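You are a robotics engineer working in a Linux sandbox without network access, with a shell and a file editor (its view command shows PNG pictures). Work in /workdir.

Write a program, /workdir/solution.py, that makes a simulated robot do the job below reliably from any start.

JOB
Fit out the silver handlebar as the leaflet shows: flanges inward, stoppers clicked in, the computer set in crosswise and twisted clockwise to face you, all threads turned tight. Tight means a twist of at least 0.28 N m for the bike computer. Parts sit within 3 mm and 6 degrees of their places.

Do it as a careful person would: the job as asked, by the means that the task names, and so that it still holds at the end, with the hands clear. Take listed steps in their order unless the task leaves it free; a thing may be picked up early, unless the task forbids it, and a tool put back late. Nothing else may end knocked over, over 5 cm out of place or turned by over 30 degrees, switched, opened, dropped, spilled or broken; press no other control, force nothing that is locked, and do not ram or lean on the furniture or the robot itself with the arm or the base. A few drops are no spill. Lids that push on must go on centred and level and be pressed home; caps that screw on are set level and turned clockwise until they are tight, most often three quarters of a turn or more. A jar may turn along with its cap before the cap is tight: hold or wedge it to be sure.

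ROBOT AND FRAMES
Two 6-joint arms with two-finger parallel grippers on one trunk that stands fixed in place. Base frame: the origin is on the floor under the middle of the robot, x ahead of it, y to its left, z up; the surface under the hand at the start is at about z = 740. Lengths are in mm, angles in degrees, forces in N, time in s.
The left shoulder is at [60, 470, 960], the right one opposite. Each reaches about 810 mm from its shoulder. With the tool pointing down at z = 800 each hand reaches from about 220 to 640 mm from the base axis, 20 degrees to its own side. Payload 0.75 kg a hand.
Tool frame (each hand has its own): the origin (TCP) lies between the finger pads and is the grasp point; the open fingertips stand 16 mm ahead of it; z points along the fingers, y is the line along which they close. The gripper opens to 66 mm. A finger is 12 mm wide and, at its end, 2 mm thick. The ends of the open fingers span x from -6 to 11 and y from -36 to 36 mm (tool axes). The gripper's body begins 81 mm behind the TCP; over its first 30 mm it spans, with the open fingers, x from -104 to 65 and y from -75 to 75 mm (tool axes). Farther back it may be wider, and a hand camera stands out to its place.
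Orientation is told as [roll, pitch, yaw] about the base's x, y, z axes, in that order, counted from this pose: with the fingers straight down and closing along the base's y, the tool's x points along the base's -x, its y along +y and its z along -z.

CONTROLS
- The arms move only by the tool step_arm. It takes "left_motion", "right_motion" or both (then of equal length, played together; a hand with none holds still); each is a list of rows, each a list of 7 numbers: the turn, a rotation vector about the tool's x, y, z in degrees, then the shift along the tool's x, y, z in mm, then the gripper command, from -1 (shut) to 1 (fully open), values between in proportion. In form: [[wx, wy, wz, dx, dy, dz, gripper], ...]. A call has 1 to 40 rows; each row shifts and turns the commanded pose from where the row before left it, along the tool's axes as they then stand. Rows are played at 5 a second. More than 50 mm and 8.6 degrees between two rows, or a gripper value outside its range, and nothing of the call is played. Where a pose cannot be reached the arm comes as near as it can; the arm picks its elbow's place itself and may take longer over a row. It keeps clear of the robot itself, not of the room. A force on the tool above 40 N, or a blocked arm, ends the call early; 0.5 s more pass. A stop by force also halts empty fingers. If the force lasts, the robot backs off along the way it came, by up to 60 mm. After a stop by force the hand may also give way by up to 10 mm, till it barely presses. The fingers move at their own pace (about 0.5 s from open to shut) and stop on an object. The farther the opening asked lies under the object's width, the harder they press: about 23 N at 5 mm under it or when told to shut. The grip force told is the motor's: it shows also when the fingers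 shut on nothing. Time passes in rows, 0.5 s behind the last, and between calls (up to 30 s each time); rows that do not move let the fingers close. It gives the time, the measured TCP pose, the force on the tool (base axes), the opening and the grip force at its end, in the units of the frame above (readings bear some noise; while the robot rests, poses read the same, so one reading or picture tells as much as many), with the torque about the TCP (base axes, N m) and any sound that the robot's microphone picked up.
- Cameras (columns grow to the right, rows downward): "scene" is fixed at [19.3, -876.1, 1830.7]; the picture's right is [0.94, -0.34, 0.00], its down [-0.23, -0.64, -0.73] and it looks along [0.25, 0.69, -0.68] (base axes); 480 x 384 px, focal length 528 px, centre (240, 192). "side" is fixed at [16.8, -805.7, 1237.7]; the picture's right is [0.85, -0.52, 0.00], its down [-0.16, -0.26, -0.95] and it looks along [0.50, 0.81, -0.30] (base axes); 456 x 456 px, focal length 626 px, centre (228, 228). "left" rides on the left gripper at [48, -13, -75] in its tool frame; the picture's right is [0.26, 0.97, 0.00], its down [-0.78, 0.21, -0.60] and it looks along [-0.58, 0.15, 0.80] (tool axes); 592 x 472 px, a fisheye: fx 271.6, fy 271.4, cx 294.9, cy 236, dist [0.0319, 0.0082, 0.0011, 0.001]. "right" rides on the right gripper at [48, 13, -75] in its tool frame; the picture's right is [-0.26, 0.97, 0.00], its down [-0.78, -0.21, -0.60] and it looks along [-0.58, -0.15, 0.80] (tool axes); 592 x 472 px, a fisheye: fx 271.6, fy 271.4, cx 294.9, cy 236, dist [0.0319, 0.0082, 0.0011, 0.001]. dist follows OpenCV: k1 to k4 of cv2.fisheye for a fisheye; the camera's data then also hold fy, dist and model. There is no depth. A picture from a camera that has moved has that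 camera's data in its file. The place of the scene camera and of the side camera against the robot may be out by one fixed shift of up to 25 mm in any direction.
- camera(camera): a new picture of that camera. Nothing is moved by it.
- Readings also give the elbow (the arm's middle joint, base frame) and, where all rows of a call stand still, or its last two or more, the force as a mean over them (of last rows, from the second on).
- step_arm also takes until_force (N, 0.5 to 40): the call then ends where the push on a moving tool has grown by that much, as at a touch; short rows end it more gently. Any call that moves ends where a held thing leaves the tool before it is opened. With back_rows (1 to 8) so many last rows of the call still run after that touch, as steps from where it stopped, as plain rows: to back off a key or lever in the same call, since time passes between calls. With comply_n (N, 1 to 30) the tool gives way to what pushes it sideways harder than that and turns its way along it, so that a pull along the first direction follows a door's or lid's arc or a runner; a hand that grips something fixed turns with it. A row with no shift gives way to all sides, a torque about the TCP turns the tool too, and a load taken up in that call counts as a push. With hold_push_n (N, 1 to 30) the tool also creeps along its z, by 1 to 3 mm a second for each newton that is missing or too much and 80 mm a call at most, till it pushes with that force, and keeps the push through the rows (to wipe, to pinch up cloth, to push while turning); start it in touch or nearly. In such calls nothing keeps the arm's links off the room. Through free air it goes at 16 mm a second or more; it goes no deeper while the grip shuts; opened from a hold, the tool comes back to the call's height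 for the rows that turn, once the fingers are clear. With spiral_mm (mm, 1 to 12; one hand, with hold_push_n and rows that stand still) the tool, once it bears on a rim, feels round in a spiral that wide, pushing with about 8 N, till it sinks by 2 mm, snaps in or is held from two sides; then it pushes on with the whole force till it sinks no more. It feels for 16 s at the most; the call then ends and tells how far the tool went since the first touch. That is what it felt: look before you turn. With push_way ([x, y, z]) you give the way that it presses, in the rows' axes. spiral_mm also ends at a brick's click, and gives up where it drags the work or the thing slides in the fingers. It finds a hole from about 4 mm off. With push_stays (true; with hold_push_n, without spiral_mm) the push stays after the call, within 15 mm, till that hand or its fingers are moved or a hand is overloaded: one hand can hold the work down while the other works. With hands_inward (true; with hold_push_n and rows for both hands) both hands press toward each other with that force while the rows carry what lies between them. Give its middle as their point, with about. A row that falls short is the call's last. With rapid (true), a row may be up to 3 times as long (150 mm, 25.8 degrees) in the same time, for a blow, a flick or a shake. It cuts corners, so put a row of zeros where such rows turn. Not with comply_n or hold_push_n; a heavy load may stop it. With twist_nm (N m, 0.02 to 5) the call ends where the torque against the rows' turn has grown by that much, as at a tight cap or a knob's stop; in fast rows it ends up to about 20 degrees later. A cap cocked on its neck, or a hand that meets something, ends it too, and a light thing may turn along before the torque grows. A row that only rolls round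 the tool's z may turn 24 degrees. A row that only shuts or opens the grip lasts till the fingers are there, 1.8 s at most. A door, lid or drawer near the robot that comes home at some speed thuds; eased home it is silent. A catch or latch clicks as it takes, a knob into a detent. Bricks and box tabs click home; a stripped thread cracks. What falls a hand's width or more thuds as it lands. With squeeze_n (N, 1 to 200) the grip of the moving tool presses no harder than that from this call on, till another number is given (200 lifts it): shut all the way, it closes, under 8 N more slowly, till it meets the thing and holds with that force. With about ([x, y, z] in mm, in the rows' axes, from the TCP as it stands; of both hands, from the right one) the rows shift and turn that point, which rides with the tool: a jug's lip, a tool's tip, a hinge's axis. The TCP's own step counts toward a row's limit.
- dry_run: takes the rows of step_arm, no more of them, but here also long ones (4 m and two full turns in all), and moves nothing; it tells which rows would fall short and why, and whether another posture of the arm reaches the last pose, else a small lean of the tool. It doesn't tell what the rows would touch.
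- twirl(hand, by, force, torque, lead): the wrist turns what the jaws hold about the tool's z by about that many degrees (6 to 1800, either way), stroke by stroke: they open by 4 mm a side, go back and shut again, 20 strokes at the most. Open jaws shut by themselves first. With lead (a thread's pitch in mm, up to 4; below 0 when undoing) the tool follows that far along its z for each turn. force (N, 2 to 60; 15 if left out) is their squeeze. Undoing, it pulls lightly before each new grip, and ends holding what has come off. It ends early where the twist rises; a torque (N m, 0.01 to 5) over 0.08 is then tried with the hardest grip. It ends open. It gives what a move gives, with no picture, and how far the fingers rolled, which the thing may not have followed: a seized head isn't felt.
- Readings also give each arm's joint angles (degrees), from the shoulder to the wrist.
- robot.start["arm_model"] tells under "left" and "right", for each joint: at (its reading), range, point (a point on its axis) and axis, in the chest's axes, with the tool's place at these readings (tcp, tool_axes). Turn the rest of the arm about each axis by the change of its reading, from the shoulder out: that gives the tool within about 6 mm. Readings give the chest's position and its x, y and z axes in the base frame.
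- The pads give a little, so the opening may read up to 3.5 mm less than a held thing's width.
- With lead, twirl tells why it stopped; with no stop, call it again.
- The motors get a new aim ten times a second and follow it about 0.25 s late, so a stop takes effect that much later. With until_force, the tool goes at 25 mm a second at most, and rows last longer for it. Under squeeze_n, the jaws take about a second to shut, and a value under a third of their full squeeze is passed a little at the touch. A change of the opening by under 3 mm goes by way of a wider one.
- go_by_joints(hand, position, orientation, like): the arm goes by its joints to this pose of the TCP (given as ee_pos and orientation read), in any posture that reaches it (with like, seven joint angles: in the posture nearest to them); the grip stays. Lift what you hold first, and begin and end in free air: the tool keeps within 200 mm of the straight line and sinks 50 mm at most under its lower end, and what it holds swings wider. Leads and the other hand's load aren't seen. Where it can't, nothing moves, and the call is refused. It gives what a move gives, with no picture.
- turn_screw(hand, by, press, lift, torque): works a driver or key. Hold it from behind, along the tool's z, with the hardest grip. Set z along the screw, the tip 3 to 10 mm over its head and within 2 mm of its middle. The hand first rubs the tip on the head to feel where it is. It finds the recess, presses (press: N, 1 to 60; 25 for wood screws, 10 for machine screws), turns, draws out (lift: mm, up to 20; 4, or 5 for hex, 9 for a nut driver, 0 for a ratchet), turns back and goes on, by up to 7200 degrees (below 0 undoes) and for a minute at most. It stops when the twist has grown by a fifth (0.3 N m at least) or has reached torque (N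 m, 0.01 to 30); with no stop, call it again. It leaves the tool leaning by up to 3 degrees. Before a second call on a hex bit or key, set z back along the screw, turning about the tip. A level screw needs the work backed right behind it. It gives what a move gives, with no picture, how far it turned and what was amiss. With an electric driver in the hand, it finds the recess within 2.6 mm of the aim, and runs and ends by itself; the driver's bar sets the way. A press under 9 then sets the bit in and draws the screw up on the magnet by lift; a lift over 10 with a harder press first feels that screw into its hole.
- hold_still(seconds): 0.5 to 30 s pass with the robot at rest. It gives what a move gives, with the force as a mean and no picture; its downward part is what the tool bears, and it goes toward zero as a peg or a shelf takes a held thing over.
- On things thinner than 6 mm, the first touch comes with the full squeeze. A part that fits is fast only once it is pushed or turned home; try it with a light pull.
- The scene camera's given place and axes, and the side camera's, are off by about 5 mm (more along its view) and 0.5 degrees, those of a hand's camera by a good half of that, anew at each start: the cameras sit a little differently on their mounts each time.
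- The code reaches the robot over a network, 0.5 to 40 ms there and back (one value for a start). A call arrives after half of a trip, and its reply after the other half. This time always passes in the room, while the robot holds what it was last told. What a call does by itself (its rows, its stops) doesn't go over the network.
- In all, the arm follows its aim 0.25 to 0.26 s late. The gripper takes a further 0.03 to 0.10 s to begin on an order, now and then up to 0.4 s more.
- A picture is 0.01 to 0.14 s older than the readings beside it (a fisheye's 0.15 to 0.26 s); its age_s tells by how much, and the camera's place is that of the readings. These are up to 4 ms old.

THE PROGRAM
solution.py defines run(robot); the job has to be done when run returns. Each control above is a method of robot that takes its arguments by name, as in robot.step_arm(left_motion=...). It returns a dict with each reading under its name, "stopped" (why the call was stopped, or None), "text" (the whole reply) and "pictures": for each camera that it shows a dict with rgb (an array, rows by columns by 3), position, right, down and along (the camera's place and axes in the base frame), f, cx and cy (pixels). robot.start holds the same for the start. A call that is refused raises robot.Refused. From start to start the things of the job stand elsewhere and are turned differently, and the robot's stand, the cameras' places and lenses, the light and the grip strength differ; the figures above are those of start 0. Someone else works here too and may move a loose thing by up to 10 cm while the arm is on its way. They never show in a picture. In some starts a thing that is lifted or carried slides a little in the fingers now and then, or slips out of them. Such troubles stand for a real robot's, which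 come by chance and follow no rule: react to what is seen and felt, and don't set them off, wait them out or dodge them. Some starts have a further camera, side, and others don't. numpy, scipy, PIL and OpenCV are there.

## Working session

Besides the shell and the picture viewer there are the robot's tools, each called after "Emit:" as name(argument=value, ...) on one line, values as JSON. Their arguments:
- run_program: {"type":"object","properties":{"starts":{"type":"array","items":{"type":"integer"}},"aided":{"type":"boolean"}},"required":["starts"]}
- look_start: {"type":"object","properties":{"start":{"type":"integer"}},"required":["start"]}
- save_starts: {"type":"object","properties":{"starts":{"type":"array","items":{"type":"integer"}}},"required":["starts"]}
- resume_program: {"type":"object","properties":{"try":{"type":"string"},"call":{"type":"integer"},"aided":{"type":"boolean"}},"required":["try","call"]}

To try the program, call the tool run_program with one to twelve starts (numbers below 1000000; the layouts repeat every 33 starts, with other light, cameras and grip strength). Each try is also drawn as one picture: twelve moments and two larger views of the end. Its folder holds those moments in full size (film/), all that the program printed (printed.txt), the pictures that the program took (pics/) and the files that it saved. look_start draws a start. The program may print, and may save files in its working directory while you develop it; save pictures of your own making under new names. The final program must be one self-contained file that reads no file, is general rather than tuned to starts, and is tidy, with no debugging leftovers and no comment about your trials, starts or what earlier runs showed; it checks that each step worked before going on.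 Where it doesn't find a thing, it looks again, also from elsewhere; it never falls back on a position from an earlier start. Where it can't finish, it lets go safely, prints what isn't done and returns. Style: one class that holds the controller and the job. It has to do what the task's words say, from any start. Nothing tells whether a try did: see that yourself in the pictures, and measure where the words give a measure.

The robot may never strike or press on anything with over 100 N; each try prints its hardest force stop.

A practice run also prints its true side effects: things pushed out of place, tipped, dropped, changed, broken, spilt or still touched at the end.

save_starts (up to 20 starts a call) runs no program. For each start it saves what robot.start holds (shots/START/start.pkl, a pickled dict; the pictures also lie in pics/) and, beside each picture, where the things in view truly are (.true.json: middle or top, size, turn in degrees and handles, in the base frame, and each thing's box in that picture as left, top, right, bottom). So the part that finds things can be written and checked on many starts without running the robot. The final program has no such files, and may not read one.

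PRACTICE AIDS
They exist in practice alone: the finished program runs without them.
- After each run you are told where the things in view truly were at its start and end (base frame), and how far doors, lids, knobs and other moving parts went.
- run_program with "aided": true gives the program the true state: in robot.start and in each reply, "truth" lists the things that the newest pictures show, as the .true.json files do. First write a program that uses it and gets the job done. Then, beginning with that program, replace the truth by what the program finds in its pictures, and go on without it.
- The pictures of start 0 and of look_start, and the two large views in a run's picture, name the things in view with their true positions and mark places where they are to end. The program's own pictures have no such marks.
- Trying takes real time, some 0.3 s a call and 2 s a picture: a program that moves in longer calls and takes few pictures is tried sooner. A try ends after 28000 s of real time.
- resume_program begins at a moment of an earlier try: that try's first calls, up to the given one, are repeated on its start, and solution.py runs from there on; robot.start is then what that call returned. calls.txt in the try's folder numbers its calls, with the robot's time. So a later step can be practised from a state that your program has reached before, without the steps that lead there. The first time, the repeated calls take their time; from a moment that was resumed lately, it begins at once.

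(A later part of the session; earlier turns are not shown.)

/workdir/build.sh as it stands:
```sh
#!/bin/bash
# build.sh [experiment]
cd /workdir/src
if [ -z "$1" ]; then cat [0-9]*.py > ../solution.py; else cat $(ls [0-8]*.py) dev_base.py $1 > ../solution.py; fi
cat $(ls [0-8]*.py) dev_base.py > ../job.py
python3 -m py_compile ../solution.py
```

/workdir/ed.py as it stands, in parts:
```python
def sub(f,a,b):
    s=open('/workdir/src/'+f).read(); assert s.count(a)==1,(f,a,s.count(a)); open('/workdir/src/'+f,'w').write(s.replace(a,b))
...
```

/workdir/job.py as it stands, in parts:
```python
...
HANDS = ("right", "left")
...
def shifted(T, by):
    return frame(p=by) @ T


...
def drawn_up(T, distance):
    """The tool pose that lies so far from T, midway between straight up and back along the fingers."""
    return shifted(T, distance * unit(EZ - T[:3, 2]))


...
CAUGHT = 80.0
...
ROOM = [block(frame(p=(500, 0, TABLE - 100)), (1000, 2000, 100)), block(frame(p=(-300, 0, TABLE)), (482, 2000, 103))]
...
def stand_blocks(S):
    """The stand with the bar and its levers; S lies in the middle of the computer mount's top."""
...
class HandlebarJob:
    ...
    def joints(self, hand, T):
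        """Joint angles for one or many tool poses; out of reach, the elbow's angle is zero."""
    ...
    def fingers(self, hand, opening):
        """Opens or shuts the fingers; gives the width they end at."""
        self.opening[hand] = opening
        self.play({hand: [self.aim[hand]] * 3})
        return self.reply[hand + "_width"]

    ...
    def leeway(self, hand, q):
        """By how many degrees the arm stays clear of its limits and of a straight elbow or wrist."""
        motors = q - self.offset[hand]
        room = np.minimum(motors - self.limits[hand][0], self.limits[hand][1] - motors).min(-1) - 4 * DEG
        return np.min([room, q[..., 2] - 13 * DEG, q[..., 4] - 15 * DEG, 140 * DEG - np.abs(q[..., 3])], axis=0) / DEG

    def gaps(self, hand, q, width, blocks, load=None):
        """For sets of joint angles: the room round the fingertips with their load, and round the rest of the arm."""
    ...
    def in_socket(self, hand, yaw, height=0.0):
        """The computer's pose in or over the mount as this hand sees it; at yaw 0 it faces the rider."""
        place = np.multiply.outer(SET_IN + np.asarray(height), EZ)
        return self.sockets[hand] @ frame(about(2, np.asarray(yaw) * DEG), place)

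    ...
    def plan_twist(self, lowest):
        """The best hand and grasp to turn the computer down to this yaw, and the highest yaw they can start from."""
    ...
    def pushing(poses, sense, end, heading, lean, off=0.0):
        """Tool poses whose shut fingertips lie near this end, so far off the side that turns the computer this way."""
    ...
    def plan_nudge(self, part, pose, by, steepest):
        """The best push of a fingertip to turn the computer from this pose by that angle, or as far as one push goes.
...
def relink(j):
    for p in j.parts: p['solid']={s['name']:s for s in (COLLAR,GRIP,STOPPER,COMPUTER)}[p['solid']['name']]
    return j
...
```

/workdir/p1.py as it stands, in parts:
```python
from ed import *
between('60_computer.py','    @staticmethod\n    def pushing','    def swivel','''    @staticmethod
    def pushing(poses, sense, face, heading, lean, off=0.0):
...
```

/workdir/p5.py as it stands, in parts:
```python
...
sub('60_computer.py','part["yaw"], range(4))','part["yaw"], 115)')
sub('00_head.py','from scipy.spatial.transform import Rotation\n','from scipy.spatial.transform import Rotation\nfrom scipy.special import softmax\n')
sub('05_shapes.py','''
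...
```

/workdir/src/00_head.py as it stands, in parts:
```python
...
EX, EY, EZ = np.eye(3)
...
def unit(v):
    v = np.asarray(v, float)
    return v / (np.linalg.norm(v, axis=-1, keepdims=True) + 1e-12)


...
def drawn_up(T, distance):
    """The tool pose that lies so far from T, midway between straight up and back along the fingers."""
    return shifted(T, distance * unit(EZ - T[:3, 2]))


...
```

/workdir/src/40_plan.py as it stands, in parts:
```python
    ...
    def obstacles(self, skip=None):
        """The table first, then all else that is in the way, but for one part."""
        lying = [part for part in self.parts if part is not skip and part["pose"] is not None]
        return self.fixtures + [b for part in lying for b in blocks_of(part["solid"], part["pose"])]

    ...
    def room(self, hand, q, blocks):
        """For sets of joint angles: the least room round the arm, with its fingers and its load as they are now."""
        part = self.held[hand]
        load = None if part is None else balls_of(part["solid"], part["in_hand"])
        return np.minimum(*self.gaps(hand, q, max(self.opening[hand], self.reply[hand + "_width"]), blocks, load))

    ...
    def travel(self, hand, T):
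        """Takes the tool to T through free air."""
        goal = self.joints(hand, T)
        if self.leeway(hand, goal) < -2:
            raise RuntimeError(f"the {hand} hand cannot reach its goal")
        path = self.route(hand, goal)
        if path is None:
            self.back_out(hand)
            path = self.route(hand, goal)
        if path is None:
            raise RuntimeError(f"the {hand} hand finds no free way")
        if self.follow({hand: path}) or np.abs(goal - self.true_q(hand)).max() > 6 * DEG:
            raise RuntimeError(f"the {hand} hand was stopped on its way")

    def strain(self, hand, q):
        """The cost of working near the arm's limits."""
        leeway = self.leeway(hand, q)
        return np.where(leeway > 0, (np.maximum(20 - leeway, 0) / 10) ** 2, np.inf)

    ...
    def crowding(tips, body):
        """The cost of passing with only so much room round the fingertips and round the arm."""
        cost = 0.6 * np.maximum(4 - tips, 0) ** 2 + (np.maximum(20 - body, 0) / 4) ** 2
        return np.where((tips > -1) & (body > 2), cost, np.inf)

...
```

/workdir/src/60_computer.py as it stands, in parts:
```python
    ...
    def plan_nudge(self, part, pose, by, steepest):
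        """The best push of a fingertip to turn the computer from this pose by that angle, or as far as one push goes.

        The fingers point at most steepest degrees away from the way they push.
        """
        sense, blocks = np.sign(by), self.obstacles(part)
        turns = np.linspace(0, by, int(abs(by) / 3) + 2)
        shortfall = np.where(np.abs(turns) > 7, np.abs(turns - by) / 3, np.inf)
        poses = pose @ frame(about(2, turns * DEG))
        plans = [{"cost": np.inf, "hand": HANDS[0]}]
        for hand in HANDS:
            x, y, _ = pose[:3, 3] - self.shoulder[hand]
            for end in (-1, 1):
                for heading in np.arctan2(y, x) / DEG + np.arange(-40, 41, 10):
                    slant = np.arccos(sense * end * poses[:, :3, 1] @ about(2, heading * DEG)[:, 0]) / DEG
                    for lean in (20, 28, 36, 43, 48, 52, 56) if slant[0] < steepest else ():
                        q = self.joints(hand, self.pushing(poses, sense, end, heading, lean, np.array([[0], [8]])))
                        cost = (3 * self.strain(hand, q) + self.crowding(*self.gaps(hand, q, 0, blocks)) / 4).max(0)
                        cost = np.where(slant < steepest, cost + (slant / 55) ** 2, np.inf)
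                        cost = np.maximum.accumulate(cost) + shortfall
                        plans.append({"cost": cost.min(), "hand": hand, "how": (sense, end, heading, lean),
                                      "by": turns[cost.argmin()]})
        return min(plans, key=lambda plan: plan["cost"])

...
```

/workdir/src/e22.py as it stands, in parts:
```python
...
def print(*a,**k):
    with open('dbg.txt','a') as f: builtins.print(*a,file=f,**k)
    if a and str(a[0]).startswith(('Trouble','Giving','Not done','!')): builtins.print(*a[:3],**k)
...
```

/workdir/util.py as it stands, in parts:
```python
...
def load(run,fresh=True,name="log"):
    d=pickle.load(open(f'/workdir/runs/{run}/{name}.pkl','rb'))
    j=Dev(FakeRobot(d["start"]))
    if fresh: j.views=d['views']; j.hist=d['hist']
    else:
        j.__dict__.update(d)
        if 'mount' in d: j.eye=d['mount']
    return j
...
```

```bash
cd /workdir && cat src/50_pick.py src/55_bar.py src/45_survey.py
```

```text
    # ------------------------------------------------------------------ picking up

    def refit(self, part, views):
        """Measures a lying part anew; tells whether it is still about where it was."""
        solid, best = part["solid"], (None, 0.0)
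        for reaches in (CLOSE, (10, 7, 5, 3, 2, 1, 0.7)):
            best = better(best, self.fit(solid, part["pose"], views, (6, 6, 3, 2, 2, 10), reaches=reaches))
            if best[1] > 0.7:
                break
        self.note(solid, part["pose"][:3, 3], *best)
        latest = self.fit(solid, best[0], views[-1:], np.full(6, 0.5), reaches=(1,))[1] if best[1] > 0.5 else 0.0
        print("  refit %s %.2f %.2f" % (solid["name"], best[1], latest))
        if latest > 0.4:
            part["pose"] = best[0]
        return latest > 0.4

    def pick(self, part, plan):
        """Takes the part as planned, looking at it twice on the way in, and draws it clear."""
        hand, way, name, views = plan["hand"], plan["entry"][:3], part["solid"]["name"], []
        self.make_way(hand)
        self.opening[hand] = plan["entry"][3]
        self.travel(hand, shifted(part["pose"] @ plan["grasp"], 70 * way))
        for off in (24, 0):
            views.append(self.look(hand))
            if not self.refit(part, views):
                raise RuntimeError(f"the {name} is not where it was")
            T = part["pose"] @ plan["grasp"]
            if self.slide(hand, shifted(T, off * way), 10 if off else 5):
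                raise RuntimeError(f"the {hand} hand was stopped on its way to the {name}")
        self.settle(hand, T, 1.0, 3)
        self.tell(hand, "at", T)
        width = self.fingers(hand, 0)
        if abs(width - part["solid"]["across"] + 2) > 4.5:
            self.fingers(hand, plan["entry"][3])
            self.slide(hand, shifted(T, 70 * way))
            raise RuntimeError(f"the fingers did not close on the {name}")
        planned, middle = inverse(plan["grasp"]), (inverse(self.tool(hand)) @ part["pose"])[:3, 3]
        part["in_hand"] = axis_frame(middle * (1, 0, 1), planned[:3, 2] * (1, 0, 1), planned[:3, 1])
        if part["solid"] is COLLAR and part["in_hand"][0, 2] < 0:
            part["in_hand"] = part["in_hand"] @ frame(about(1, np.pi))
        raised = shifted(self.tool(hand), 7 * EZ)
        if "seat" in part and not self.comes_free(hand):
            part["turned"] = True
            self.let_go(hand)
            raise RuntimeError(f"the {name} is locked in its seat")
        part["origin"], part["pose"], self.held[hand] = part["pose"], None, part
        part.pop("seat", None)
        if self.slide(hand, raised, 5) or self.slide(hand, shifted(raised, 55 * way)):
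            raise RuntimeError(f"the {hand} hand was stopped while lifting the {name}")

    def comes_free(self, hand):
        """Pulls lightly upward on what the fingers hold; tells whether it came."""
        T = self.tool(hand)
        self.press(hand, T, 6 * EZ, T[:3, 3])
        risen = self.tool(hand)[2, 3] - T[2, 3]
        print("  risen", risen)
        self.relax(hand)
        return risen > 4

    def check_hold(self, hand, view):
        """Measures how the part lies in the fingers; tells whether it could."""
        part, tool = self.held[hand], self.pose(hand, view["q"] + self.offset[hand])
        best, middle = (None, 0.0), part["in_hand"][:3, 3]
        for angle in (0, 15, -15, 30, -30, 50, -50, 75, -75):
            for x, z in ((0, 0), (0, 6), (6, 0), (-6, 0), (0, -6)):
                if best[1] < 0.85:
                    guess = tool @ frame(about(1, angle * DEG), middle + (x, 0, z)) @ frame(p=-middle) @ part["in_hand"]
                    T, share = self.fit(part["solid"], guess, [view], (4, 0.7, 4, 3, 10, 3), tool, CLOSE)
                    best = (T, share) if share > best[1] + 0.04 else best
        self.note(part["solid"], apply(tool, middle), *best)
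        if best[1] > 0.5:
            print("  hold %s %.2f" % (part["solid"]["name"], best[1]), (inverse(tool) @ best[0] - part["in_hand"])[:3, 3], "%.0f" % (np.arccos(min(1, (inverse(tool) @ best[0])[:3, 2] @ part["in_hand"][:3, 2])) / DEG))
            part["in_hand"] = inverse(tool) @ best[0]
        return best[1] > 0.5

    def set_down(self, hand, T, way, opening):
        """Lays the held part down with the tool at T."""
        part = self.held[hand]
        self.travel(hand, shifted(T, 8 * EZ + 50 * way))
        self.slide(hand, shifted(T, 8 * EZ))
        self.slide(hand, shifted(T, -2 * EZ), 3, free=False)
        part["pose"], self.held[hand] = self.tool(hand) @ part["in_hand"], None
        self.fingers(hand, opening)
        self.slide(hand, shifted(self.tool(hand), 60 * way))

    def lay_aside(self, hand):
        """Puts the held part back where it came from, or else on a clear spot of the table."""
        part = self.held[hand]
        ways = [part["origin"]] + [downward((0, 0, 0), 0, lean) @ part["in_hand"] for lean in (0, 30, -30)]
        places = [part["origin"][None]] + [self.free_places(part, pose) for pose in ways]
        tools = np.vstack(places) @ inverse(part["in_hand"])
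        prices = np.repeat([0, 40, 80, 80, 80], [len(some) for some in places])
        costs, exits = self.grasp_costs(hand, part, tools, prices)
        if costs.min() == np.inf:
            raise RuntimeError(f"there is no place for the {part['solid']['name']}")
        self.set_down(hand, tools[costs.argmin()], exits[costs.argmin(), :3], exits[costs.argmin(), 3])

    def stage(self, part, uses):
        """Plans a pick that suits the part's use, first moving the part to a better place if need be."""
        ideal = min(prices.min() for _, prices in uses.values())
        bearable = ideal + (8 if part["solid"] in (STOPPER, COMPUTER) else 40)
        for _ in range(4):
            plan = self.plan_pick(part, uses)
            relay = self.plan_relay(part, uses) if plan["cost"] > bearable else plan
            awkward = min(plan["cost"], relay["cost"]) > bearable
            if awkward and part["solid"] is COMPUTER and "seat" not in part and self.swivel(part):
                continue
            if relay["cost"] + 6 >= plan["cost"]:
                break
            self.pick(part, relay)
            self.set_down(relay["hand"], relay["place"] @ relay["grasp"], relay["exit"][:3], relay["exit"][3])
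        else:
            plan = self.plan_pick(part, uses)
        if plan["cost"] == np.inf:
            raise RuntimeError(f"no hand can get at the {part['solid']['name']}")
        return plan

    # ------------------------------------------------------------------ fitting out the bar

    def on_bar(self, hand, s):
        """The pose on the bar's axis that lies so far in from its end."""
        return self.ends[hand] @ frame(p=s * EZ)

    def station(self, hand, T):
        """How far in from the bar's end T lies."""
        return (inverse(self.ends[hand]) @ T)[2, 3]

    def sight_end(self, hand):
        """Measures the bar's end closely, with the camera of the hand that will work on it."""
        self.opening[hand], views = OPEN, []
        for roll in (-15, 30, 5):
            self.travel(hand, drawn_back(holding(self.ends[hand], 5, SIDE[hand] * roll, 15), 40))
            views.append(self.look(hand))
        T, share = self.fit(BAR_END, self.ends[hand], views, (4, 4, 4, 0.5, 0.7, 0.1), self.ends[hand])
        self.note(BAR_END, self.ends[hand][:3, 3], T, share)
        if share > 0.4:
            self.ends[hand] = axis_frame(T[:3, 3], T[:3, 2], EZ)

    def seen_on_bar(self, hand, solid, near, views, play=0.7):
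        """Fits a part's outline on the bar, near that station and cocked by about play degrees at most."""
        shapes = [STOPPER_HEAD if solid is STOPPER else dict(solid, shaft=11.1)]
        if solid is COLLAR and near < 20:
            shapes.append(BUTTED_COLLAR)
        spread = 1.5, 1.5, 5, play, play, 0.1
        best = better(*(self.fit(shape, self.on_bar(hand, near + off), views, spread, self.ends[hand], CLOSE)
                        for shape in shapes for off in (0, -5, -10, -18, 5)))
        self.note(solid, self.on_bar(hand, near)[:3, 3], *best)
        return best

    def locate_on_bar(self, hand, part):
        """Measures where on the bar a part sits, from here and else from other sides; gives its station."""
        views = []
        for roll in (None, 20, -20):
            if roll:
                self.opening[hand] = OPEN
                self.travel(hand, drawn_back(holding(part["pose"], -25, roll, 15), 55))
            views = views[-1:] + [self.look(hand)]
            T, share = self.seen_on_bar(hand, part["solid"], self.station(hand, part["pose"]), views)
            if share > (0.45 if roll else 0.55):
                part["pose"] = axis_frame(T[:3, 3], self.ends[hand][:3, 2], EZ)
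                return self.station(hand, T)
        self.parts = [other for other in self.parts if other is not part]
        raise RuntimeError(f"the {part['solid']['name']} is not on the bar")

    def offered(self, hand, lined_up, tilt, place):
        """The tool pose that holds the part nose down by that tilt, with its front at that place from the bar's end."""
        part, end = self.held[hand], self.ends[hand]
        front = frame(p=-part["solid"]["tubes"][-1][1] * EZ)
        return end @ frame(about(0, tilt * DEG), place) @ front @ inverse(end) @ lined_up @ inverse(part["in_hand"])

    def line_up(self, hand, seat, tilt, place):
        """Brings the held part before the bar's end; gives its pose were it level and at that end."""
        part = self.held[hand]
        for _ in range(4):
            cost, T, part["reach"] = self.mounting(hand, part["solid"], part["in_hand"], seat)
            if cost == np.inf:
                break
            lined_up = T @ part["in_hand"]
            self.travel(hand, self.offered(hand, lined_up, tilt, place - 17 * EZ))
            seen = self.check_hold(hand, self.look(hand))
            T = self.offered(hand, lined_up, tilt, place - EZ)
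            swing = np.abs(difference(T, self.tool(hand))[3:]).max()
            if seen and swing < 8 * DEG and self.leeway(hand, self.joints(hand, T)) > 0:
                self.slide(hand, T, 4)
                self.settle(hand, T, 0.7)
                self.tell(hand, "pre", T)
                return lined_up
        raise RuntimeError(f"the {part['solid']['name']} cannot be lined up with the bar")

    def started(self, hand):
        """Whether the held part is on the bar: a stopper by how far it has gone in, a ring by its looks."""
        part, end = self.held[hand], self.ends[hand]
        solid, T, share = part["solid"], self.carried(hand), 1.0
        if solid is not STOPPER:
            T, share = self.seen_on_bar(hand, solid, self.station(hand, T), [self.look(hand)], 4)
        tip = apply(inverse(end) @ T, solid["tubes"][-1][1] * EZ)
        print("   tip", tip, (inverse(end) @ T)[:2, 2] / DEG, "%.2f" % share, self.clicked)
        if share < 0.6 or tip[2] < 4 or np.hypot(*tip[:2]) > 4 or T[:3, 2] @ end[:3, 2] < np.cos(9 * DEG):
            return False
        part["in_hand"] = inverse(self.tool(hand)) @ T
        return True

    def thread(self, hand, seat):
        """Starts the held part on the bar: a ring is hooked over the end and levelled, a stopper circles in."""
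        part, end = self.held[hand], self.ends[hand]
        solid, front = part["solid"], part["solid"]["tubes"][-1][1]
        for aside, up in ((0, 0.3), (0, -1), (0, 1.6), (1.2, 0.3), (-1.2, 0.3)):
            stages = np.array(PLUGGING if solid is STOPPER else HOOKING) + (0, aside, up, 0, 0, 0)
            lined_up, path = self.line_up(hand, seat, stages[0, 0], stages[0, 1:4]), []
            for tilt, *place, push, down in np.linspace(stages[:-1], stages[1:], 5, axis=1)[:, 1:].reshape(-1, 6):
                T = self.offered(hand, lined_up, tilt, place)
                path.append(self.loaded(hand, T, push * end[:3, 2] - down * EZ, end[:3, 3]))
            part["seat"] = hand, seat
            self.follow({hand: path}, free=False)
            if self.started(hand) or self.clicked:
                return
            self.relax(hand)
            back = self.station(hand, self.carried(hand)) + front + 20
            self.slide(hand, shifted(self.tool(hand), -back * end[:3, 2]), 5, free=False)
            del part["seat"]
        raise RuntimeError(f"the {solid['name']} does not go on the bar")

    def wiggle(self, hand, T, force, at):
        """Frees a ring that has jammed on the bar, by swinging it a little about that point while pushing."""
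        swings = frame(about(2, np.array([0, 0, 1.2, 2.5, 0, -2.5, -1.2, 0]) * DEG), at) @ frame(p=-at) @ T
        path = [self.loaded(hand, pose, min(k, 1) * force, at) for k, pose in enumerate(swings)]
        self.follow({hand: path}, free=False)

    def push_along(self, hand, goal, home):
        """Slides the held part in along the bar to that station, presses it home if told to, and lets it go."""
        part, axis = self.held[hand], self.ends[hand][:3, 2]
        front, up = part["solid"]["tubes"][-1][1], self.carried(hand)[:3, 1]

        def lined_up():
            """The part's station and middle, and the tool pose in which it lies true on the bar there."""
            P = self.carried(hand)
            guided = np.clip(self.station(hand, P) + front, 0, 2 * front)
            bearing = front - guided / 2
            if guided < 35:
                P = axis_frame(apply(P, bearing * EZ) - bearing * axis, axis, up)
            return self.station(hand, P), P[:3, 3], P @ inverse(part["in_hand"])

        s, at, T = lined_up()
        for _ in range(16):
            before, stroke = s, min(goal - s, 16 if s < 0 else 30)
            if stroke < 2.5:
                break
            self.slide(hand, shifted(T, stroke * axis), 5, free=False)
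            self.tell(hand, "stroke %.1f" % (s + stroke - goal), shifted(T, stroke * axis))
            s, at, T = lined_up()
            if s - before < 0.4 * stroke and goal - s > 5:
                self.wiggle(hand, T, 7 * axis, at)
                self.tell(hand, "unjam", T)
                s, at, T = lined_up()
            if s - before < 1:
                break
        if home:
            self.press(hand, T, 7 * axis, at)
            self.tell(hand, "press %.1f" % (lined_up()[0] - goal), T)
        self.relax(hand)
        part["pressed"] = home
        part["pose"], self.held[hand] = self.on_bar(hand, self.station(hand, self.carried(hand))), None
        self.fingers(hand, RELEASE)
        self.slide(hand, drawn_back(self.tool(hand), 40))

    def reach_on_bar(self, hand, part, hold):
        """The tool pose for this hold on a part that is on the bar, from which the part can be pushed to its seat."""
        cost, T = self.threading(hand, inverse(hold), np.array([self.station(hand, part["pose"]), part["seat"][1]]))
        if cost == np.inf:
            raise RuntimeError(f"the {part['solid']['name']} cannot be reached on the bar")
        return shifted(T, (part["pose"] - self.ends[hand])[:3, 3])

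    def regrip(self, hand, part):
        """Takes a part that is on the bar anew, with no finger ahead of it."""
        pitch, depth = (45, 7) if part["solid"] is STOPPER else (12, 3)
        hold = holding(np.eye(4), 25 if part["solid"] is GRIP else flush(pitch, depth) - 0.7, 0, pitch, depth)
        T = self.reach_on_bar(hand, part, hold)
        self.opening[hand] = RELEASE
        self.travel(hand, drawn_back(T, 35))
        self.slide(hand, T, 6)
        self.settle(hand, T, 0.8, 2)
        self.fingers(hand, 0)
        part["in_hand"], self.held[hand] = inverse(hold), part

    def click_in(self, hand, part):
        """Pushes on a stopper's head with the shut fingertips until it clicks."""
        axis, T = self.ends[hand][:3, 2], self.reach_on_bar(hand, part, holding(np.eye(4), -9, 0, 45, 15))
        self.opening[hand] = 0
        self.travel(hand, shifted(T, -18 * axis))
        self.slide(hand, shifted(T, -4 * axis), 5)
        self.settle(hand, shifted(T, -4 * axis), 1.5, 2)
        T = shifted(T, (part["seat"][1] - self.station(hand, part["pose"])) * axis)
        self.slide(hand, shifted(T, -2 * axis), 3, free=False)
        self.tell(hand, "near %s" % self.clicked, T)
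        for force in (9, 14, 19):
            self.press(hand, T, force * axis, apply(T, 15 * EZ))
            self.tell(hand, "thumb %d %s" % (force, self.clicked), T)
            if self.clicked:
                break
        self.slide(hand, shifted(T, -15 * axis), 5, free=False)
        self.opening[hand] = RELEASE
        self.travel(hand, drawn_back(T, 40))

    def choose(self, hand, solid, seat):
        """The part that is laid out for this seat: on this hand's side, and an inner collar by its grip's flange."""
        lying = [part for part in self.parts if "seat" not in part]
        lying.sort(key=lambda part: -SIDE[hand] * part["pose"][1, 3])
        grips, own = ([part for part in lying if part["solid"] is kind] for kind in (GRIP, solid))
        if not own:
            raise RuntimeError(f"no {solid['name']} was found")
        if seat == SEATS[0][2] and grips:
            return min(own[:2], key=lambda part: np.linalg.norm(part["pose"][:3, 3] - apply(grips[0]["pose"], 94 * EZ)))
        return own[0]

    def fit_part(self, hand, solid, seat):
        """Puts a part of this kind on its seat, or finishes seating the one that is there."""
        part = next((part for part in self.parts if part.get("seat") == (hand, seat)), None)
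        self.make_way(hand)
        if part is None:
            if seat == SEATS[0][2]:
                self.sight_end(hand)
            part = self.choose(hand, solid, seat)
            grasps = self.grasps(solid, lambda in_hand: self.mounting(hand, solid, in_hand, seat)[0])
            self.pick(part, self.stage(part, {hand: grasps}))
            self.clicked = False
            self.thread(hand, seat)
            self.push_along(hand, *((seat, True) if solid is GRIP else (min(part["reach"], seat - 4), False)))
        for _ in range(4):
            gap = seat - self.locate_on_bar(hand, part)
            print("  gap %.1f" % gap, self.notes[-1][3], self.clicked)
            if self.clicked if solid is STOPPER else gap < 2.5 and part.get("pressed"):
                return
            if solid is STOPPER and gap < 12:
                self.click_in(hand, part)
            else:
                self.regrip(hand, part)
                self.push_along(hand, *((seat - 4, False) if solid is STOPPER else (seat, True)))
        raise RuntimeError(f"the {solid['name']} does not go home")

    # ------------------------------------------------------------------ surveying the table

    def move_both(self, position, yaw, lean):
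        """Takes both hands to mirrored poses high over the table."""
        goals = {hand: self.joints(hand, mirrored(hand, position, yaw, lean)) for hand in HANDS}
        if self.follow({hand: self.spaced(hand, [self.true_q(hand), goals[hand]], 30, 7) for hand in HANDS}):
            raise RuntimeError("a hand was stopped while looking round")

    def survey(self, poses, shift=(0, 0, 0)):
        """Pictures of the table from both hands."""
        self.opening = dict.fromkeys(HANDS, OPEN)
        views = []
        for position, yaw, lean in poses:
            self.move_both(np.add(position, shift), yaw, lean)
            self.play({hand: [self.aim[hand]] for hand in HANDS})
            views += [self.look(hand, rested=True) for hand in HANDS]
        self.move_both(*PARKED)
        return views

    def park(self, hand):
        """Takes the hand out of the way, unless it is there."""
        T = mirrored(hand, *PARKED)
        if np.linalg.norm(difference(T, self.tool(hand)) * np.repeat([1, 100], 3)) > 25:
            self.travel(hand, T)

    def make_way(self, hand):
        """Parks the other hand."""
        self.park(HANDS[1 - HANDS.index(hand)])

    def get_bearings(self):
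        """Calibrates the arms and finds the stand, the leaflet and the parts."""
        views, given = [], dict(self.eye)
        for shift in SHIFTS:
            views = views[-20:] + self.survey(SURVEY, shift)
            self.eye = dict(given)
            agreeing, points = self.calibrate(views)
            if agreeing > 100 and self.locate_stand(views):
                break
        else:
            raise RuntimeError("the handlebar was not found")
        self.sockets = dict.fromkeys(HANDS, self.stand)
        self.fixed = ROOM + self.stand_blocks + [self.locate_leaflet(points)]
        self.take_stock(views)

    def search(self, views, margin, least):
        """Adds the missing parts that lie at the workplace or within this margin; tells whether all are there now."""
        x, y = self.stand[:2, 3]
        low, high = (x - 385, y - 540 - margin, TABLE + 8), (x + 20 + margin, y + 540 + margin, TABLE + 42)
        for solid, count in STOCK:
            own = [part for part in self.parts if part["solid"] is solid]
            if len(own) < count:
                lying = [part["pose"] for part in own if "seat" not in part]
                found = self.find(solid, views, low, high, count - len(own), lying, least)
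                self.parts += [{"solid": solid, "pose": T} for T in found]
        return len(self.parts) == sum(count for _, count in STOCK)

    def neighbours(self, side):
        """The low and the tall things of the next workplace as obstacles, with room left for a part that lies there."""
        edge = max([520] + [side * (part["pose"] - self.stand)[1, 3] + 45 for part in self.parts])
        return [block(self.stand @ frame(p=(0, side * (off + 400), -140)), (600, 400, height))
                for off, height in ((edge, 55), (640, 200))]

    def take_stock(self, views):
        """Finds the parts that still lie on the table, farther out too if one is missing, and the grips' rests."""
        self.parts = [part for part in self.parts if "seat" in part]
        if not self.search(views, 0, 0.5):
            self.search(views + self.survey(OUTSKIRTS), 120, 0.6)
        for part in self.parts:
            if part["solid"] is GRIP and 26 < part["pose"][2, 3] - TABLE < 40:
                T = axis_frame(part["pose"][:3, 3], part["pose"][:3, 2] * (1, 1, 0), EZ)
                self.rests = [old for old in self.rests if np.linalg.norm(old[:3, 3] - T[:3, 3]) > 150] + [T]
        for rest in self.rests:
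            for part in (part for part in self.parts if part["solid"] is COLLAR):
                local = inverse(rest) @ part["pose"]
                if np.hypot(*local[:2, 3]) < 5 and abs(local[2, 2]) > 0.98:
                    part["pose"] = rest @ frame(p=local[2, 3] * EZ)
        rests = [b for T in self.rests for b in rest_blocks(T)]
        self.fixtures = self.fixed + self.neighbours(-1) + self.neighbours(1) + rests
```

```bash
cd /workdir && cp -r src src_bak8 && ls runs | tail -20; ls runs/066_start13; python3 -c "
import pickle; m=pickle.load(open('mounts.pkl','rb')); print(m)"; cat util.py; nproc; free -g
```

```text
061_start330001
061_start330002
061_start330005
061_start330006
061_start330008
062_start10
062_start11
062_start12
062_start13
062_start14
062_start15
063_start16
063_start17
063_start18
063_start20
063_start24
064_start24
065_start13
065_start24
066_start13
calls.txt
dbg.txt
end.pkl
film
film.png
found.pkl
pics
printed.txt
solution.py
{0: (670, 85), 3: (620, 85), 4: (620, 35), 7: (620, 35), 14: (620, 35), 23: (620, 35), 26: (620, 35), 29: (620, 35), 12: (670, -65), 18: (670, -65), 11: (670, -115), 22: (670, -115), 5: (620, -15), 19: (620, -15), 20: (620, -15), 21: (620, -15), 25: (620, -15), 27: (620, -15), 32: (620, -15), 8: (620, -65), 9: (620, -65), 16: (620, -65), 2: (620, -115), 31: (620, -115), 1: (570, -15), 6: (570, -15), 10: (570, -15), 15: (570, -15), 17: (570, -15), 28: (570, -15), 30: (570, -15), 13: (570, -115), 24: (570, -115)}
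import os; os.environ.setdefault('OMP_NUM_THREADS','1'); os.environ.setdefault('OPENBLAS_NUM_THREADS','1')
from job import *
import re, glob, json, sys
import __main__; __main__.Refused=type("Refused",(Exception,),{})
class FakeRobot:
    def __init__(s,start): s.start=start
def load(run,fresh=True,name="log"):
    d=pickle.load(open(f'/workdir/runs/{run}/{name}.pkl','rb'))
    j=Dev(FakeRobot(d["start"]))
    if fresh: j.views=d['views']; j.hist=d['hist']
    else:
        j.__dict__.update(d)
        if 'mount' in d: j.eye=d['mount']
    return j
def truth(n):
    th={}
    for f in glob.glob(f'/workdir/shots/{n%33}/pics/*.true.json'):
        for t in json.load(open(f))['things']: th[(t['name'],tuple(t['centre']))]=t
    return list(th.values())
def show(ims,cols,name='a',sc=1):
    ims=[cv2.resize(i,None,fx=sc,fy=sc,interpolation=cv2.INTER_AREA if sc<1 else cv2.INTER_CUBIC) if sc!=1 else i for i in ims]
    H=max(i.shape[0] for i in ims); W=max(i.shape[1] for i in ims); rows=(len(ims)+cols-1)//cols
    M=np.zeros((rows*H,cols*W,3),np.uint8)
    for k,i in enumerate(ims): M[k//cols*H:k//cols*H+i.shape[0],k%cols*W:k%cols*W+i.shape[1]]=i if i.ndim==3 else i[...,None]
    cv2.imwrite(f'/workdir/view/{name}.png',M[:,:,::-1])
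def loadcal(run):
    j=load(run); j.offset,j.mount,fx=pickle.load(open(f'/workdir/cal_{run}.pkl','rb'))
    for v,f in zip(j.views,fx): v['fix']=f
    return j
def bright(im,g=0.55): return (255*(im/255.)**g).astype(np.uint8)
def overlay(j,solid,T,v,size=None,sc=3,g=0.7,pad=15,im=None):
    L=inverse(j.camera(v))@T; P,N=outline(solid,inverse(L)[:3,3]); px=to_pixels(v['lens'],apply(L,P))
    lo=np.maximum(px.min(0)-pad,0).astype(int); hi=np.minimum(px.max(0)+pad,[591,471]).astype(int)
    if (hi-lo).min()<8: return None
    if size: sc=size/(hi-lo).max()
    im=cv2.resize((bright(v['rgb'],g) if im is None else im)[lo[1]:hi[1],lo[0]:hi[0]],None,fx=sc,fy=sc,interpolation=cv2.INTER_CUBIC)
    for p in (px-lo+.5)*sc-.5: cv2.circle(im,(int(p[0]*8),int(p[1]*8)),8,(0,255,0),-1,cv2.LINE_AA,3)
    cv2.putText(im,str(v.get('n','')),(2,12),0,.45,(255,255,0),1)
    return im
def load5(run):
    import geo0
    V,X=geo0.load(run); j=loadcal('006_start13'); j.views=[]
    for n,p in enumerate(V):
        j.views.append({'hand':p['h'],'rgb':np.array(p['rgb']),'width':66.,'lens':j.lens['left'],'pose':frame(p['R'],p['C']),'n':n})
    j.camera=lambda v:v['pose']
    return j
def tposes(things):
    out=[]
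    for t in things:
        c=np.array(t['centre'],float); y=t['yaw']*DEG
        if abs(c[1])>560: continue
        ax=np.array([-np.sin(y),np.cos(y),0])
        if t['name']=='lock collar': out.append(('collar',COLLAR,axis_frame(c,ax,EZ)))
        if t['name']=='flanged grip': out.append(('grip',GRIP,axis_frame(c,ax,EZ)))
        if t['name']=='bar end stopper': out.append(('stopper',STOPPER,axis_frame(c+[0,0,9],-EZ,EY)))
        if t['name']=='bike computer': out.append(('computer',COMPUTER,frame(about(2,y+np.pi/2),c+[0,0,10])))
    return out
def nearest(j,solid,T,n=4,views=None):
    sc=[]
    for v in views or j.views:
        e=j.edges(solid,T,v,1)
        if e: sc.append((len(e[0])*np.median(e[3]),v['n'],v))
    return [s[2] for s in sorted(sc,key=lambda s:-s[0])[:n]]
def shapefit(make,p,groups,its=5,spread=(5,5,5,10,10,.1),prior=1.):
    # groups: list of [j,T,views]; joint Gauss-Newton over shape and poses
    p=np.array(p,float); p0=p.copy()
    for it in range(its):
        S=make(p); n=len(p); H=np.zeros((n+6*len(groups),)*2); g=np.zeros(len(H)); H[:n,:n]=np.eye(n)/prior**2; g[:n]=(p0-p)/prior**2; rs=[]
        for gi,G in enumerate(groups):
            j,T,V=G; T,sh=j.fit(S,T,V,spread,(2.5,1.5,1,.7,.7)); G[1]=T
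            idx=np.r_[:n,n+6*gi:n+6*gi+6]; H[idx[n:],idx[n:]]+=(np.array(spread)*np.repeat([1,DEG],3))**-2.
            for v in V:
                e=j.edges(S,T,v,1)
                if not e: continue
                P,N,off,sc,con=e; eye=(inverse(T)@j.camera(v))[:3,3]; Js=[]
                for k in range(n):
                    P2,N2=outline(make(p+.1*np.eye(n)[k]),eye); d=np.linalg.norm(P[:,None]-P2[None],axis=2); b=d.argmin(1)
                    Js.append(((P2[b]-P)*N).sum(1)/.1*(d.min(1)<.3))
                J=np.c_[np.array(Js).T,N,np.cross(P,N)]; noise=.4/sc+.05; w=np.clip(con/.15,0,1)**2/(1+(off/1.5/noise)**2)**2/(4*noise**2)
                H[np.ix_(idx,idx)]+=J.T@(J*w[:,None]); g[idx]+=J.T@(w*off); rs+=list(np.abs(off*sc)[con>.1])
        x=np.linalg.solve(H,g); p=p+x[:n]
        for gi,G in enumerate(groups): G[1]=G[1]@nudged(np.eye(4),x[n+6*gi:n+6*gi+6])
    print(p,'+-',np.sqrt(np.diag(np.linalg.inv(H)))[:n],'median px',np.median(rs))
    return p
def render(j,v,blocks,box=None,sc=2,g=.6):
    x0,y0,x1,y1=box or (0,0,592,472)
    px=np.stack(np.meshgrid(np.arange(x0,x1,1.),np.arange(y0,y1,1.)),-1); C=j.camera(v); R=(to_rays(v['lens'],px)@C[:3,:3].T).reshape(-1,3); t=np.full(len(R),10.); act=np.arange(len(R))
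    for _ in range(40):
        d=np.concatenate([distances(blocks,C[:3,3]+R[a]*t[a,None]) for a in np.array_split(act,max(1,len(act)//20000))]); t[act]+=d; act=act[(d>.05)&(t[act]<900)]
        if not len(act): break
    t=np.minimum(t,900).reshape(px.shape[:2]).astype(np.float32)
    e=(np.abs(cv2.Laplacian(t,cv2.CV_32F))>3)&(t<=cv2.blur(t,(3,3)))
    im=cv2.resize(bright(v['rgb'],g)[y0:y1,x0:x1],None,fx=sc,fy=sc,interpolation=cv2.INTER_CUBIC)
    ys,xs=np.nonzero(e); im[ys*sc+sc//2,xs*sc+sc//2]=(0,255,0)
    cv2.putText(im,str(v.get('n','')),(2,12),0,.45,(255,255,0),1)
    return im
def world(n):
    j=load('006_start13'); M=pickle.load(open('/workdir/mounts.pkl','rb'))[n]; th=truth(n)
    j.stand=frame(p=[*M,881]); j.stand_blocks=stand_blocks(j.stand); j.ends={h:j.stand@bar_end(SIDE[h]) for h in HANDS}
    lf=[t for t in th if t['name']=='handlebar leaflet']
    c,y=(np.array(lf[0]['centre'])-[20,0,0],lf[0]['yaw']+90) if lf else (np.array([M[0]+30,M[1],873]),0)
    j.fixtures=ROOM+j.stand_blocks+[block(frame(about(2,y*DEG)@about(1,-54*DEG),c)@frame(p=(0,0,-30)),(230,250,33))]
    rests=[t for t in th if 'grip rest' in t['name']]
    for nm,so,T in tposes(th):
        if abs(T[1,3]-M[1])>500: continue
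        if so in (GRIP,COLLAR):
            r=min(rests,key=lambda r:abs(np.cross([np.cos(r['yaw']*DEG),np.sin(r['yaw']*DEG),0],T[:3,3]-r['centre'])[2])+.3*np.linalg.norm(T[:3,3]-r['centre']))
            T=axis_frame(T[:3,3],-np.array([np.cos(r['yaw']*DEG),np.sin(r['yaw']*DEG),0]),EZ)
            if so is GRIP: j.fixtures+=rest_blocks(T)
        if so is COMPUTER: T=shifted(T,[0,0,-2])
        if so is STOPPER and T[2,3]<761.5: T=frame(about(2,-51*DEG-np.pi/2)@about(1,112*DEG),T[:3,3]-[0,0,7])
        j.parts.append({'solid':so,'pose':T})
    return j
def topview(j,sc=.6,extra=()):
    xs,ys=np.arange(760,160,-2.),np.arange(560,-620,-2.)+j.stand[1,3]
    g=np.stack(np.meshgrid(xs,ys,indexing='ij'),-1); im=np.full(g.shape[:2]+(3,),255,np.uint8); B=np.array(j.obstacles()[1:])
    for z,c in ((746,(200,170,120)),(755,(230,120,40)),(772,(200,80,20)),(820,(120,120,255)),(845,(90,90,200)),(865,(60,60,60))):
        im[distances(B,np.concatenate([g,np.full(g.shape[:2]+(1,),z)],-1))<0]=c
    for T in [p['pose'] for p in j.parts]+list(extra):
        p=np.array([ys[0]-T[1,3],xs[0]-T[0,3]])/2; d=-T[1::-1,0]*25
        cv2.arrowedLine(im,tuple(p.astype(int).tolist()),tuple((p+d).astype(int).tolist()),(0,160,0),1)
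    return im
def scatter(x,y,xl=None,yl=None,W=400,H=300,title=''):
    x,y=np.array(x),np.array(y); xl=xl or (x.min(),x.max()); yl=yl or (y.min(),y.max()); im=np.full((H,W,3),255,np.uint8)
    f=lambda a,b:(int((a-xl[0])/(xl[1]-xl[0])*(W-1)),int((yl[1]-b)/(yl[1]-yl[0])*(H-1)))
    cv2.line(im,f(xl[0],0),f(xl[1],0),(180,180,180)); cv2.line(im,f(0,yl[0]),f(0,yl[1]),(180,180,180))
    for a,b in zip(x,y): cv2.circle(im,f(a,b),1,(0,0,200),-1)
    cv2.putText(im,'%s x %.1f..%.1f y %.1f..%.1f'%(title,*xl,*yl),(2,12),0,.4,(0,0,0),1); cv2.rectangle(im,(0,0),(W-1,H-1),(0,0,0))
    return im
2
               total        used        free      shared  buff/cache   available
Mem:               3           0           3           0           0           3
Swap:              0           0           0
```

```bash
cd /workdir && cat > t53.py <<'E'
from t48 import *
j=relink(load('066_start13',False,'found'))
leaf=j.fixed[-1]; S0=j.stand.copy()
def moved(b,d):
    b=b.copy(); M=b[:12].reshape(3,4); M[:,3]-=M[:,:3]@d; b[:12]=M.ravel(); return b
for M in sorted(set(pickle.load(open('mounts.pkl','rb')).values())):
    d=np.r_[np.array(M)-(2,0)-S0[:2,3],0]; S=shifted(S0,d)
    j.stand=S; j.sockets={h:S for h in HANDS}; j.fixtures=ROOM+stand_blocks(S)+[moved(leaf,d)]; j.parts=[]
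    p=j.plan_twist(-6); top=min(p['highest'],CAUGHT); s=f"{M}: {p['hand'][0]}{p['highest']:.0f}"
    g=lambda h,T,w: tuple(int(v) for v in j.gaps(h,j.joints(h,T),w,j.fixtures))+(int(j.leeway(h,j.joints(h,T))),)
    yaw=90
    while yaw>=top+1:
        n=j.plan_nudge(None,j.in_socket(p['hand'],yaw),top-16-yaw,115)
        if n['cost']==np.inf: s+=' NO NUDGE'; break
        h=n['hand']; A=j.pushing(j.in_socket(h,yaw),*n['how'],7); B=j.pushing(j.in_socket(h,yaw+n['by']),*n['how'],8)
        s+=f" | nudge {h[0]} {n['cost']:.1f} by {n['by']:.0f} {np.round(n['how'][1:])} in {g(h,drawn_up(A,25),0)} out {g(h,drawn_up(B,25),0)} open {g(h,drawn_up(B,25),66)}"; yaw+=n['by']
    h=p['hand']; s+=f" | twist in {g(h,drawn_up(j.in_socket(h,yaw)@p['grasp'],32),66)} top {g(h,drawn_up(j.in_socket(h,top)@p['grasp'],32),66)} out {g(h,drawn_up(j.in_socket(h,0)@p['grasp'],28),66)} pinch {j.plan_twist(top-12)['cost']:.1f}"
    print(s)
E
time python3 t53.py
```

```text
(570, -115): r94 | nudge r 0.1 by -26 [ 1. -5. 36.] in (29, 41, 28) out (38, 43, 24) open (29, 42, 24) | twist in (31, 50, 29) top (34, 53, 24) out (31, 54, 27) pinch -1.6
(570, -15): r82 | nudge l 0.2 by -26 [  1. -24.  36.] in (30, 41, 23) out (41, 46, 23) open (25, 41, 23) | twist in (34, 50, 21) top (34, 53, 10) out (28, 40, 18) pinch -0.7
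(620, -115): r86 | nudge r 0.5 by -26 [ 1. 12. 36.] in (28, 41, 27) out (38, 44, 22) open (27, 46, 22) | twist in (30, 45, 23) top (34, 50, 14) out (30, 47, 22) pinch -0.7
(620, -65): r70 | nudge r 2.1 by -36 [ 1. 26. 43.] in (26, 36, 19) out (33, 37, 19) open (24, 37, 19) | twist in (34, 49, 21) top (34, 52, 11) out (28, 40, 19) pinch -0.6
(620, -15): r54 | nudge l 1.8 by -52 [  1. -41.  43.] in (30, 40, 19) out (41, 50, 18) open (34, 39, 18) | twist in (32, 55, 17) top (32, 58, 8) out (25, 38, 13) pinch 0.0
(620, 35): l10 | nudge l 2.4 by -96 [  1. -58.  48.] in (32, 40, 15) out (37, 50, 16) open (25, 50, 16) | twist in (36, 48, 19) top (35, 40, 9) out (32, 43, 16) pinch 5.2
(620, 85): l18 | nudge l 0.9 by -88 [  1. -45.  36.] in (32, 45, 23) out (37, 61, 21) open (26, 53, 21) | twist in (34, 49, 20) top (34, 42, 9) out (31, 47, 20) pinch 2.6
(670, -115): r58 | nudge r 5.3 by -48 [ 1. 20. 43.] in (26, 36, 20) out (32, 38, 13) open (24, 38, 13) | twist in (34, 49, 19) top (34, 49, 10) out (28, 40, 17) pinch -0.0
(670, -65): r42 | nudge r 18.7 by -35 [ 1. 34. 48.] in (24, 28, 13) out (32, 28, 12) open (23, 28, 12) | nudge r 9.2 by -29 [-1. 34. 52.] in (35, 34, 12) out (32, 33, 7) open (22, 33, 7) | twist in (32, 54, 15) top (32, 56, 8) out (25, 38, 12) pinch 0.7
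(670, 85): l10 | nudge l 4.2 by -96 [  1. -52.  52.] in (30, 34, 13) out (35, 38, 14) open (23, 38, 14) | twist in (36, 45, 19) top (33, 37, 12) out (32, 39, 16) pinch 5.6
real	0m3.215s
user	0m3.136s
sys	0m0.047s
```

```bash
cd /workdir && cat ed.py && cat > /tmp/e.py <<'E'
from ed import *
sub('00_head.py','''    """The tool pose that lies so far from T, midway between straight up and back along the fingers."""
    return shifted(T, distance * unit(EZ - T[:3, 2]))''','''    """The tool poses that lie so far from T, midway between straight up and back along the fingers."""
    return shifted(T, distance * unit(EZ - T[..., :3, 2]))''')
sub('60_computer.py','''                        q = self.joints(hand, self.pushing(poses, sense, end, heading, lean, np.array([[0], [8]])))
                        cost = (3 * self.strain(hand, q) + self.crowding(*self.gaps(hand, q, 0, blocks)) / 4).max(0)
                        cost = np.where(slant < steepest, cost + (slant / 55) ** 2, np.inf)
                        cost = np.maximum.accumulate(cost) + shortfall
''','''                        tools = self.pushing(poses, sense, end, heading, lean, np.array([[0], [8]]))
                        q, above = self.joints(hand, tools), self.joints(hand, drawn_up(tools[1], 25))
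                        cost = (3 * self.strain(hand, q) + self.crowding(*self.gaps(hand, q, 0, blocks)) / 4).max(0)
                        cost = np.where(slant < steepest, cost + (slant / 55) ** 2, np.inf)
                        access = self.crowding(*self.gaps(hand, above, 0, blocks)) / 8
                        cost = access[0] + np.maximum.accumulate(cost) + access + shortfall
''')
sub('40_plan.py','''        if self.leeway(hand, goal) < -2:
            raise RuntimeError(f"the {hand} hand cannot reach its goal")
''','''        print("  goal room %.0f" % self.room(hand, goal, self.obstacles()), sys._getframe(1).f_code.co_name)
        if self.leeway(hand, goal) < -2 or self.room(hand, goal, self.obstacles()) < -2:
            raise RuntimeError(f"the {hand} hand cannot reach its goal")
''')
E
PYTHONPATH=.:$PYTHONPATH python3 /tmp/e.py; cat strip.py; head -5 src/dev_base.py; cat src/e21.py; ./build.sh e22.py; time python3 t53.py | cut -c1-90
```

```text
def sub(f,a,b):
    s=open('/workdir/src/'+f).read(); assert s.count(a)==1,(f,a,s.count(a)); open('/workdir/src/'+f,'w').write(s.replace(a,b))
def between(f,a,b,new):
    s=open('/workdir/src/'+f).read(); i=s.index(a); k=s.index(b,i+1) if b else len(s); open('/workdir/src/'+f,'w').write(s[:i]+new+s[k:])
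import re,glob
out=[]
for f in sorted(glob.glob('/workdir/src/[0-9]*.py')):
    for l in open(f).read().splitlines():
        s=l.strip()
        if re.match(r'self\.(note|tell|mark)\(',s) or re.match(r'print\("(  |tw )',s): continue
        out.append(l)
open('/workdir/solution.py','w').write(re.sub(r'\n\n\n+    ','\n\n    ',re.sub(r'\n{4,}','\n\n\n','\n'.join(out)+'\n')))


import pickle, time, os
np.set_printoptions(precision=2,suppress=True,linewidth=200)
class Counted:
import builtins, traceback, sys
def print(*a,**k):
    with open('dbg.txt','a') as f: builtins.print(*a,file=f,**k)
    if a and str(a[0]).startswith(('Trouble','Giving','Not done','!')): builtins.print(*a[:3],**k)
def run(robot):
    j=Dev(robot)
    try:
        j.get_bearings()
        if LIFT:
            part=next(p for p in j.parts if p['solid'] is COMPUTER); j.set_in(part); j.read_computer(part); plain=j.in_socket
            j.in_socket=lambda hand,yaw,height=0.0: plain(hand,yaw,np.where(np.asarray(yaw)>82,2.5,height) if np.ndim(yaw) and np.ndim(height)==0 and height==-4 else height)
            print('! tight',j.twist(part,j.plan_twist(-6),-25)); del j.in_socket; j.read_computer(part)
        else: print('! done',j.persist(j.fit_computer))
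        j.free_hands()
    except Exception as e: print('! CRASH',repr(e)[:150],traceback.extract_tb(e.__traceback__)[-1].name)
LIFT=1
(570, -115): r94 | nudge r 0.1 by -26 [ 1. -5. 36.] in (29, 41, 28) out (38, 43, 24) open 
(570, -15): r82 | nudge l 0.2 by -26 [  1. -24.  36.] in (30, 41, 23) out (41, 46, 23) ope
(620, -115): r86 | nudge r 0.5 by -26 [ 1. 12. 36.] in (28, 41, 27) out (38, 44, 22) open 
(620, -65): r70 | nudge r 2.1 by -36 [ 1. 26. 43.] in (26, 36, 19) out (33, 37, 19) open (
(620, -15): r54 | nudge l 1.8 by -52 [  1. -41.  43.] in (30, 40, 19) out (41, 50, 18) ope
(620, 35): l10 | nudge l 2.4 by -96 [  1. -58.  48.] in (32, 40, 15) out (37, 50, 16) open
(620, 85): l18 | nudge l 0.9 by -88 [  1. -45.  36.] in (32, 45, 23) out (37, 61, 21) open
(670, -115): r58 | nudge r 5.3 by -48 [ 1. 20. 43.] in (26, 36, 20) out (32, 38, 13) open 
(670, -65): r42 | nudge r 18.7 by -35 [ 1. 34. 48.] in (24, 28, 13) out (32, 28, 12) open 
(670, 85): l10 | nudge l 4.2 by -96 [  1. -52.  52.] in (30, 34, 13) out (35, 38, 14) open
real	0m4.229s
user	0m4.187s
sys	0m0.044s
```

```bash
cd /workdir && sed -i 's/^LIFT=1/LIFT=0/' src/e21.py && sed -i 's/^import pickle, time, os$/import pickle, time, os, sys/' src/dev_base.py && ./build.sh e21.py && cat src/full.py && sed -n 14,54p src/dev_base.py && df -h /workdir | tail -1
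```

```text
import builtins, traceback, sys
def print(*a,**k):
    with open('dbg.txt','a') as f:
        builtins.print(*a,file=f,**k)
        if sys.exc_info()[0] not in (None,RuntimeError): traceback.print_exc(file=f)
    if a and str(a[0]).startswith(('Trouble','Giving','Not done','!')): builtins.print(*a)
def run(robot):
    j=Dev(robot)
    try: j.run()
    except Exception as e: print('! CRASH',repr(e)[:150],traceback.extract_tb(e.__traceback__)[-1].name)
    finally: j.dump()
class Dev(HandlebarJob):
    def __init__(s,robot):
        s.hist=[]; s.views=[]; s.t0=time.time()
        super().__init__(Counted(robot)); s.start={k:v for k,v in robot.start.items()}
    def take(s,reply):
        super().take(reply)
        s.hist.append(({k:v for k,v in reply.items() if k not in('pictures','truth')},{h:s.aim[h].copy() for h in HANDS},{h:s.q[h].copy() for h in HANDS}))
        if reply['stopped']: print('  STOPPED',s.robot.n,reply['stopped'][:150])
    def look(s,hand,rested=False):
        v=super().look(hand,rested); v['n']=len(s.views); v['time']=s.reply['time_s']; v['call']=s.robot.n; v['truth']=s.robot.__dict__.get('truth'); s.views.append(dict(v,fix=v['fix'])); return v
    def calibrate(s,views):
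        r=super().calibrate(views)
        for v in views: s.views[v['n']]['fix']=v['fix']
        return r
    def dump(s,name='log.pkl'):
        keep=('hand','rgb','q','width','lens','fix','n','time','call','truth')
        for v in s.views:
            for k in list(v):
                if k not in keep: del v[k]
        d={k:v for k,v in s.__dict__.items() if k not in('robot','troubles')}; d['calls']=s.robot.n
        pickle.dump(d,open(name,'wb'))
    def mark(s,name):
        V=s.views; s.views=[]; s.dump(name+'.pkl'); s.views=V; print('MARK',name,'call',s.robot.n,'t',s.reply['time_s'])
    @classmethod
    def resume(c,robot,path):
        s=c.__new__(c); s.__dict__.update(pickle.load(open('/workdir/runs/'+path+'.pkl','rb'))); s.robot=Counted(robot,s.calls); s.troubles=(RuntimeError,)
        if 'sag' in s.__dict__:
            del s.sag; s.anchored={}
            for h in HANDS: s.anchor(h)
        return s
    def note(s,solid,middle,T,share): s.__dict__.setdefault('notes',[]).append((solid['name'],middle,T,share))
    def tell(s,h,tag,T=None):
        print(' ',tag,'#%d'%s.robot.n,s.tool(h)[:3,3] if T is None else difference(s.tool(h),T)*np.repeat([1,1/DEG],3),'F',s.reply[h+'_force'],'w',s.reply[h+'_width'])
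    def say(s,h,tag='',ref=None):
        r=s.reply; T=s.tool(h); t=r['text']; snd=[l for l in t.split('\n') if 'sound' in l or 'heard' in l]
        print(tag,'#%d'%s.robot.n,T[:3,3] if ref is None else difference(inverse(ref[0])@T,inverse(ref[0])@ref[1])*np.repeat([1,1/DEG],3),'F',np.array(r[h+'_force']) if ref is None else np.array(r[h+'_force'])@ref[0][:3,:3],'w',r[h+'_width'],*snd)
def relink(j):
    for p in j.parts: p['solid']={s['name']:s for s in (COLLAR,GRIP,STOPPER,COMPUTER)}[p['solid']['name']]
    return j
def tr(j,name):
    t=[t for t in j.views[-1]['truth'] or [] if t['name']==name]; return (t[0]['centre'],t[0]['yaw'],t[0]['tilt']) if t else None
/dev/vda        252G  5.8G   76G   8% /
```

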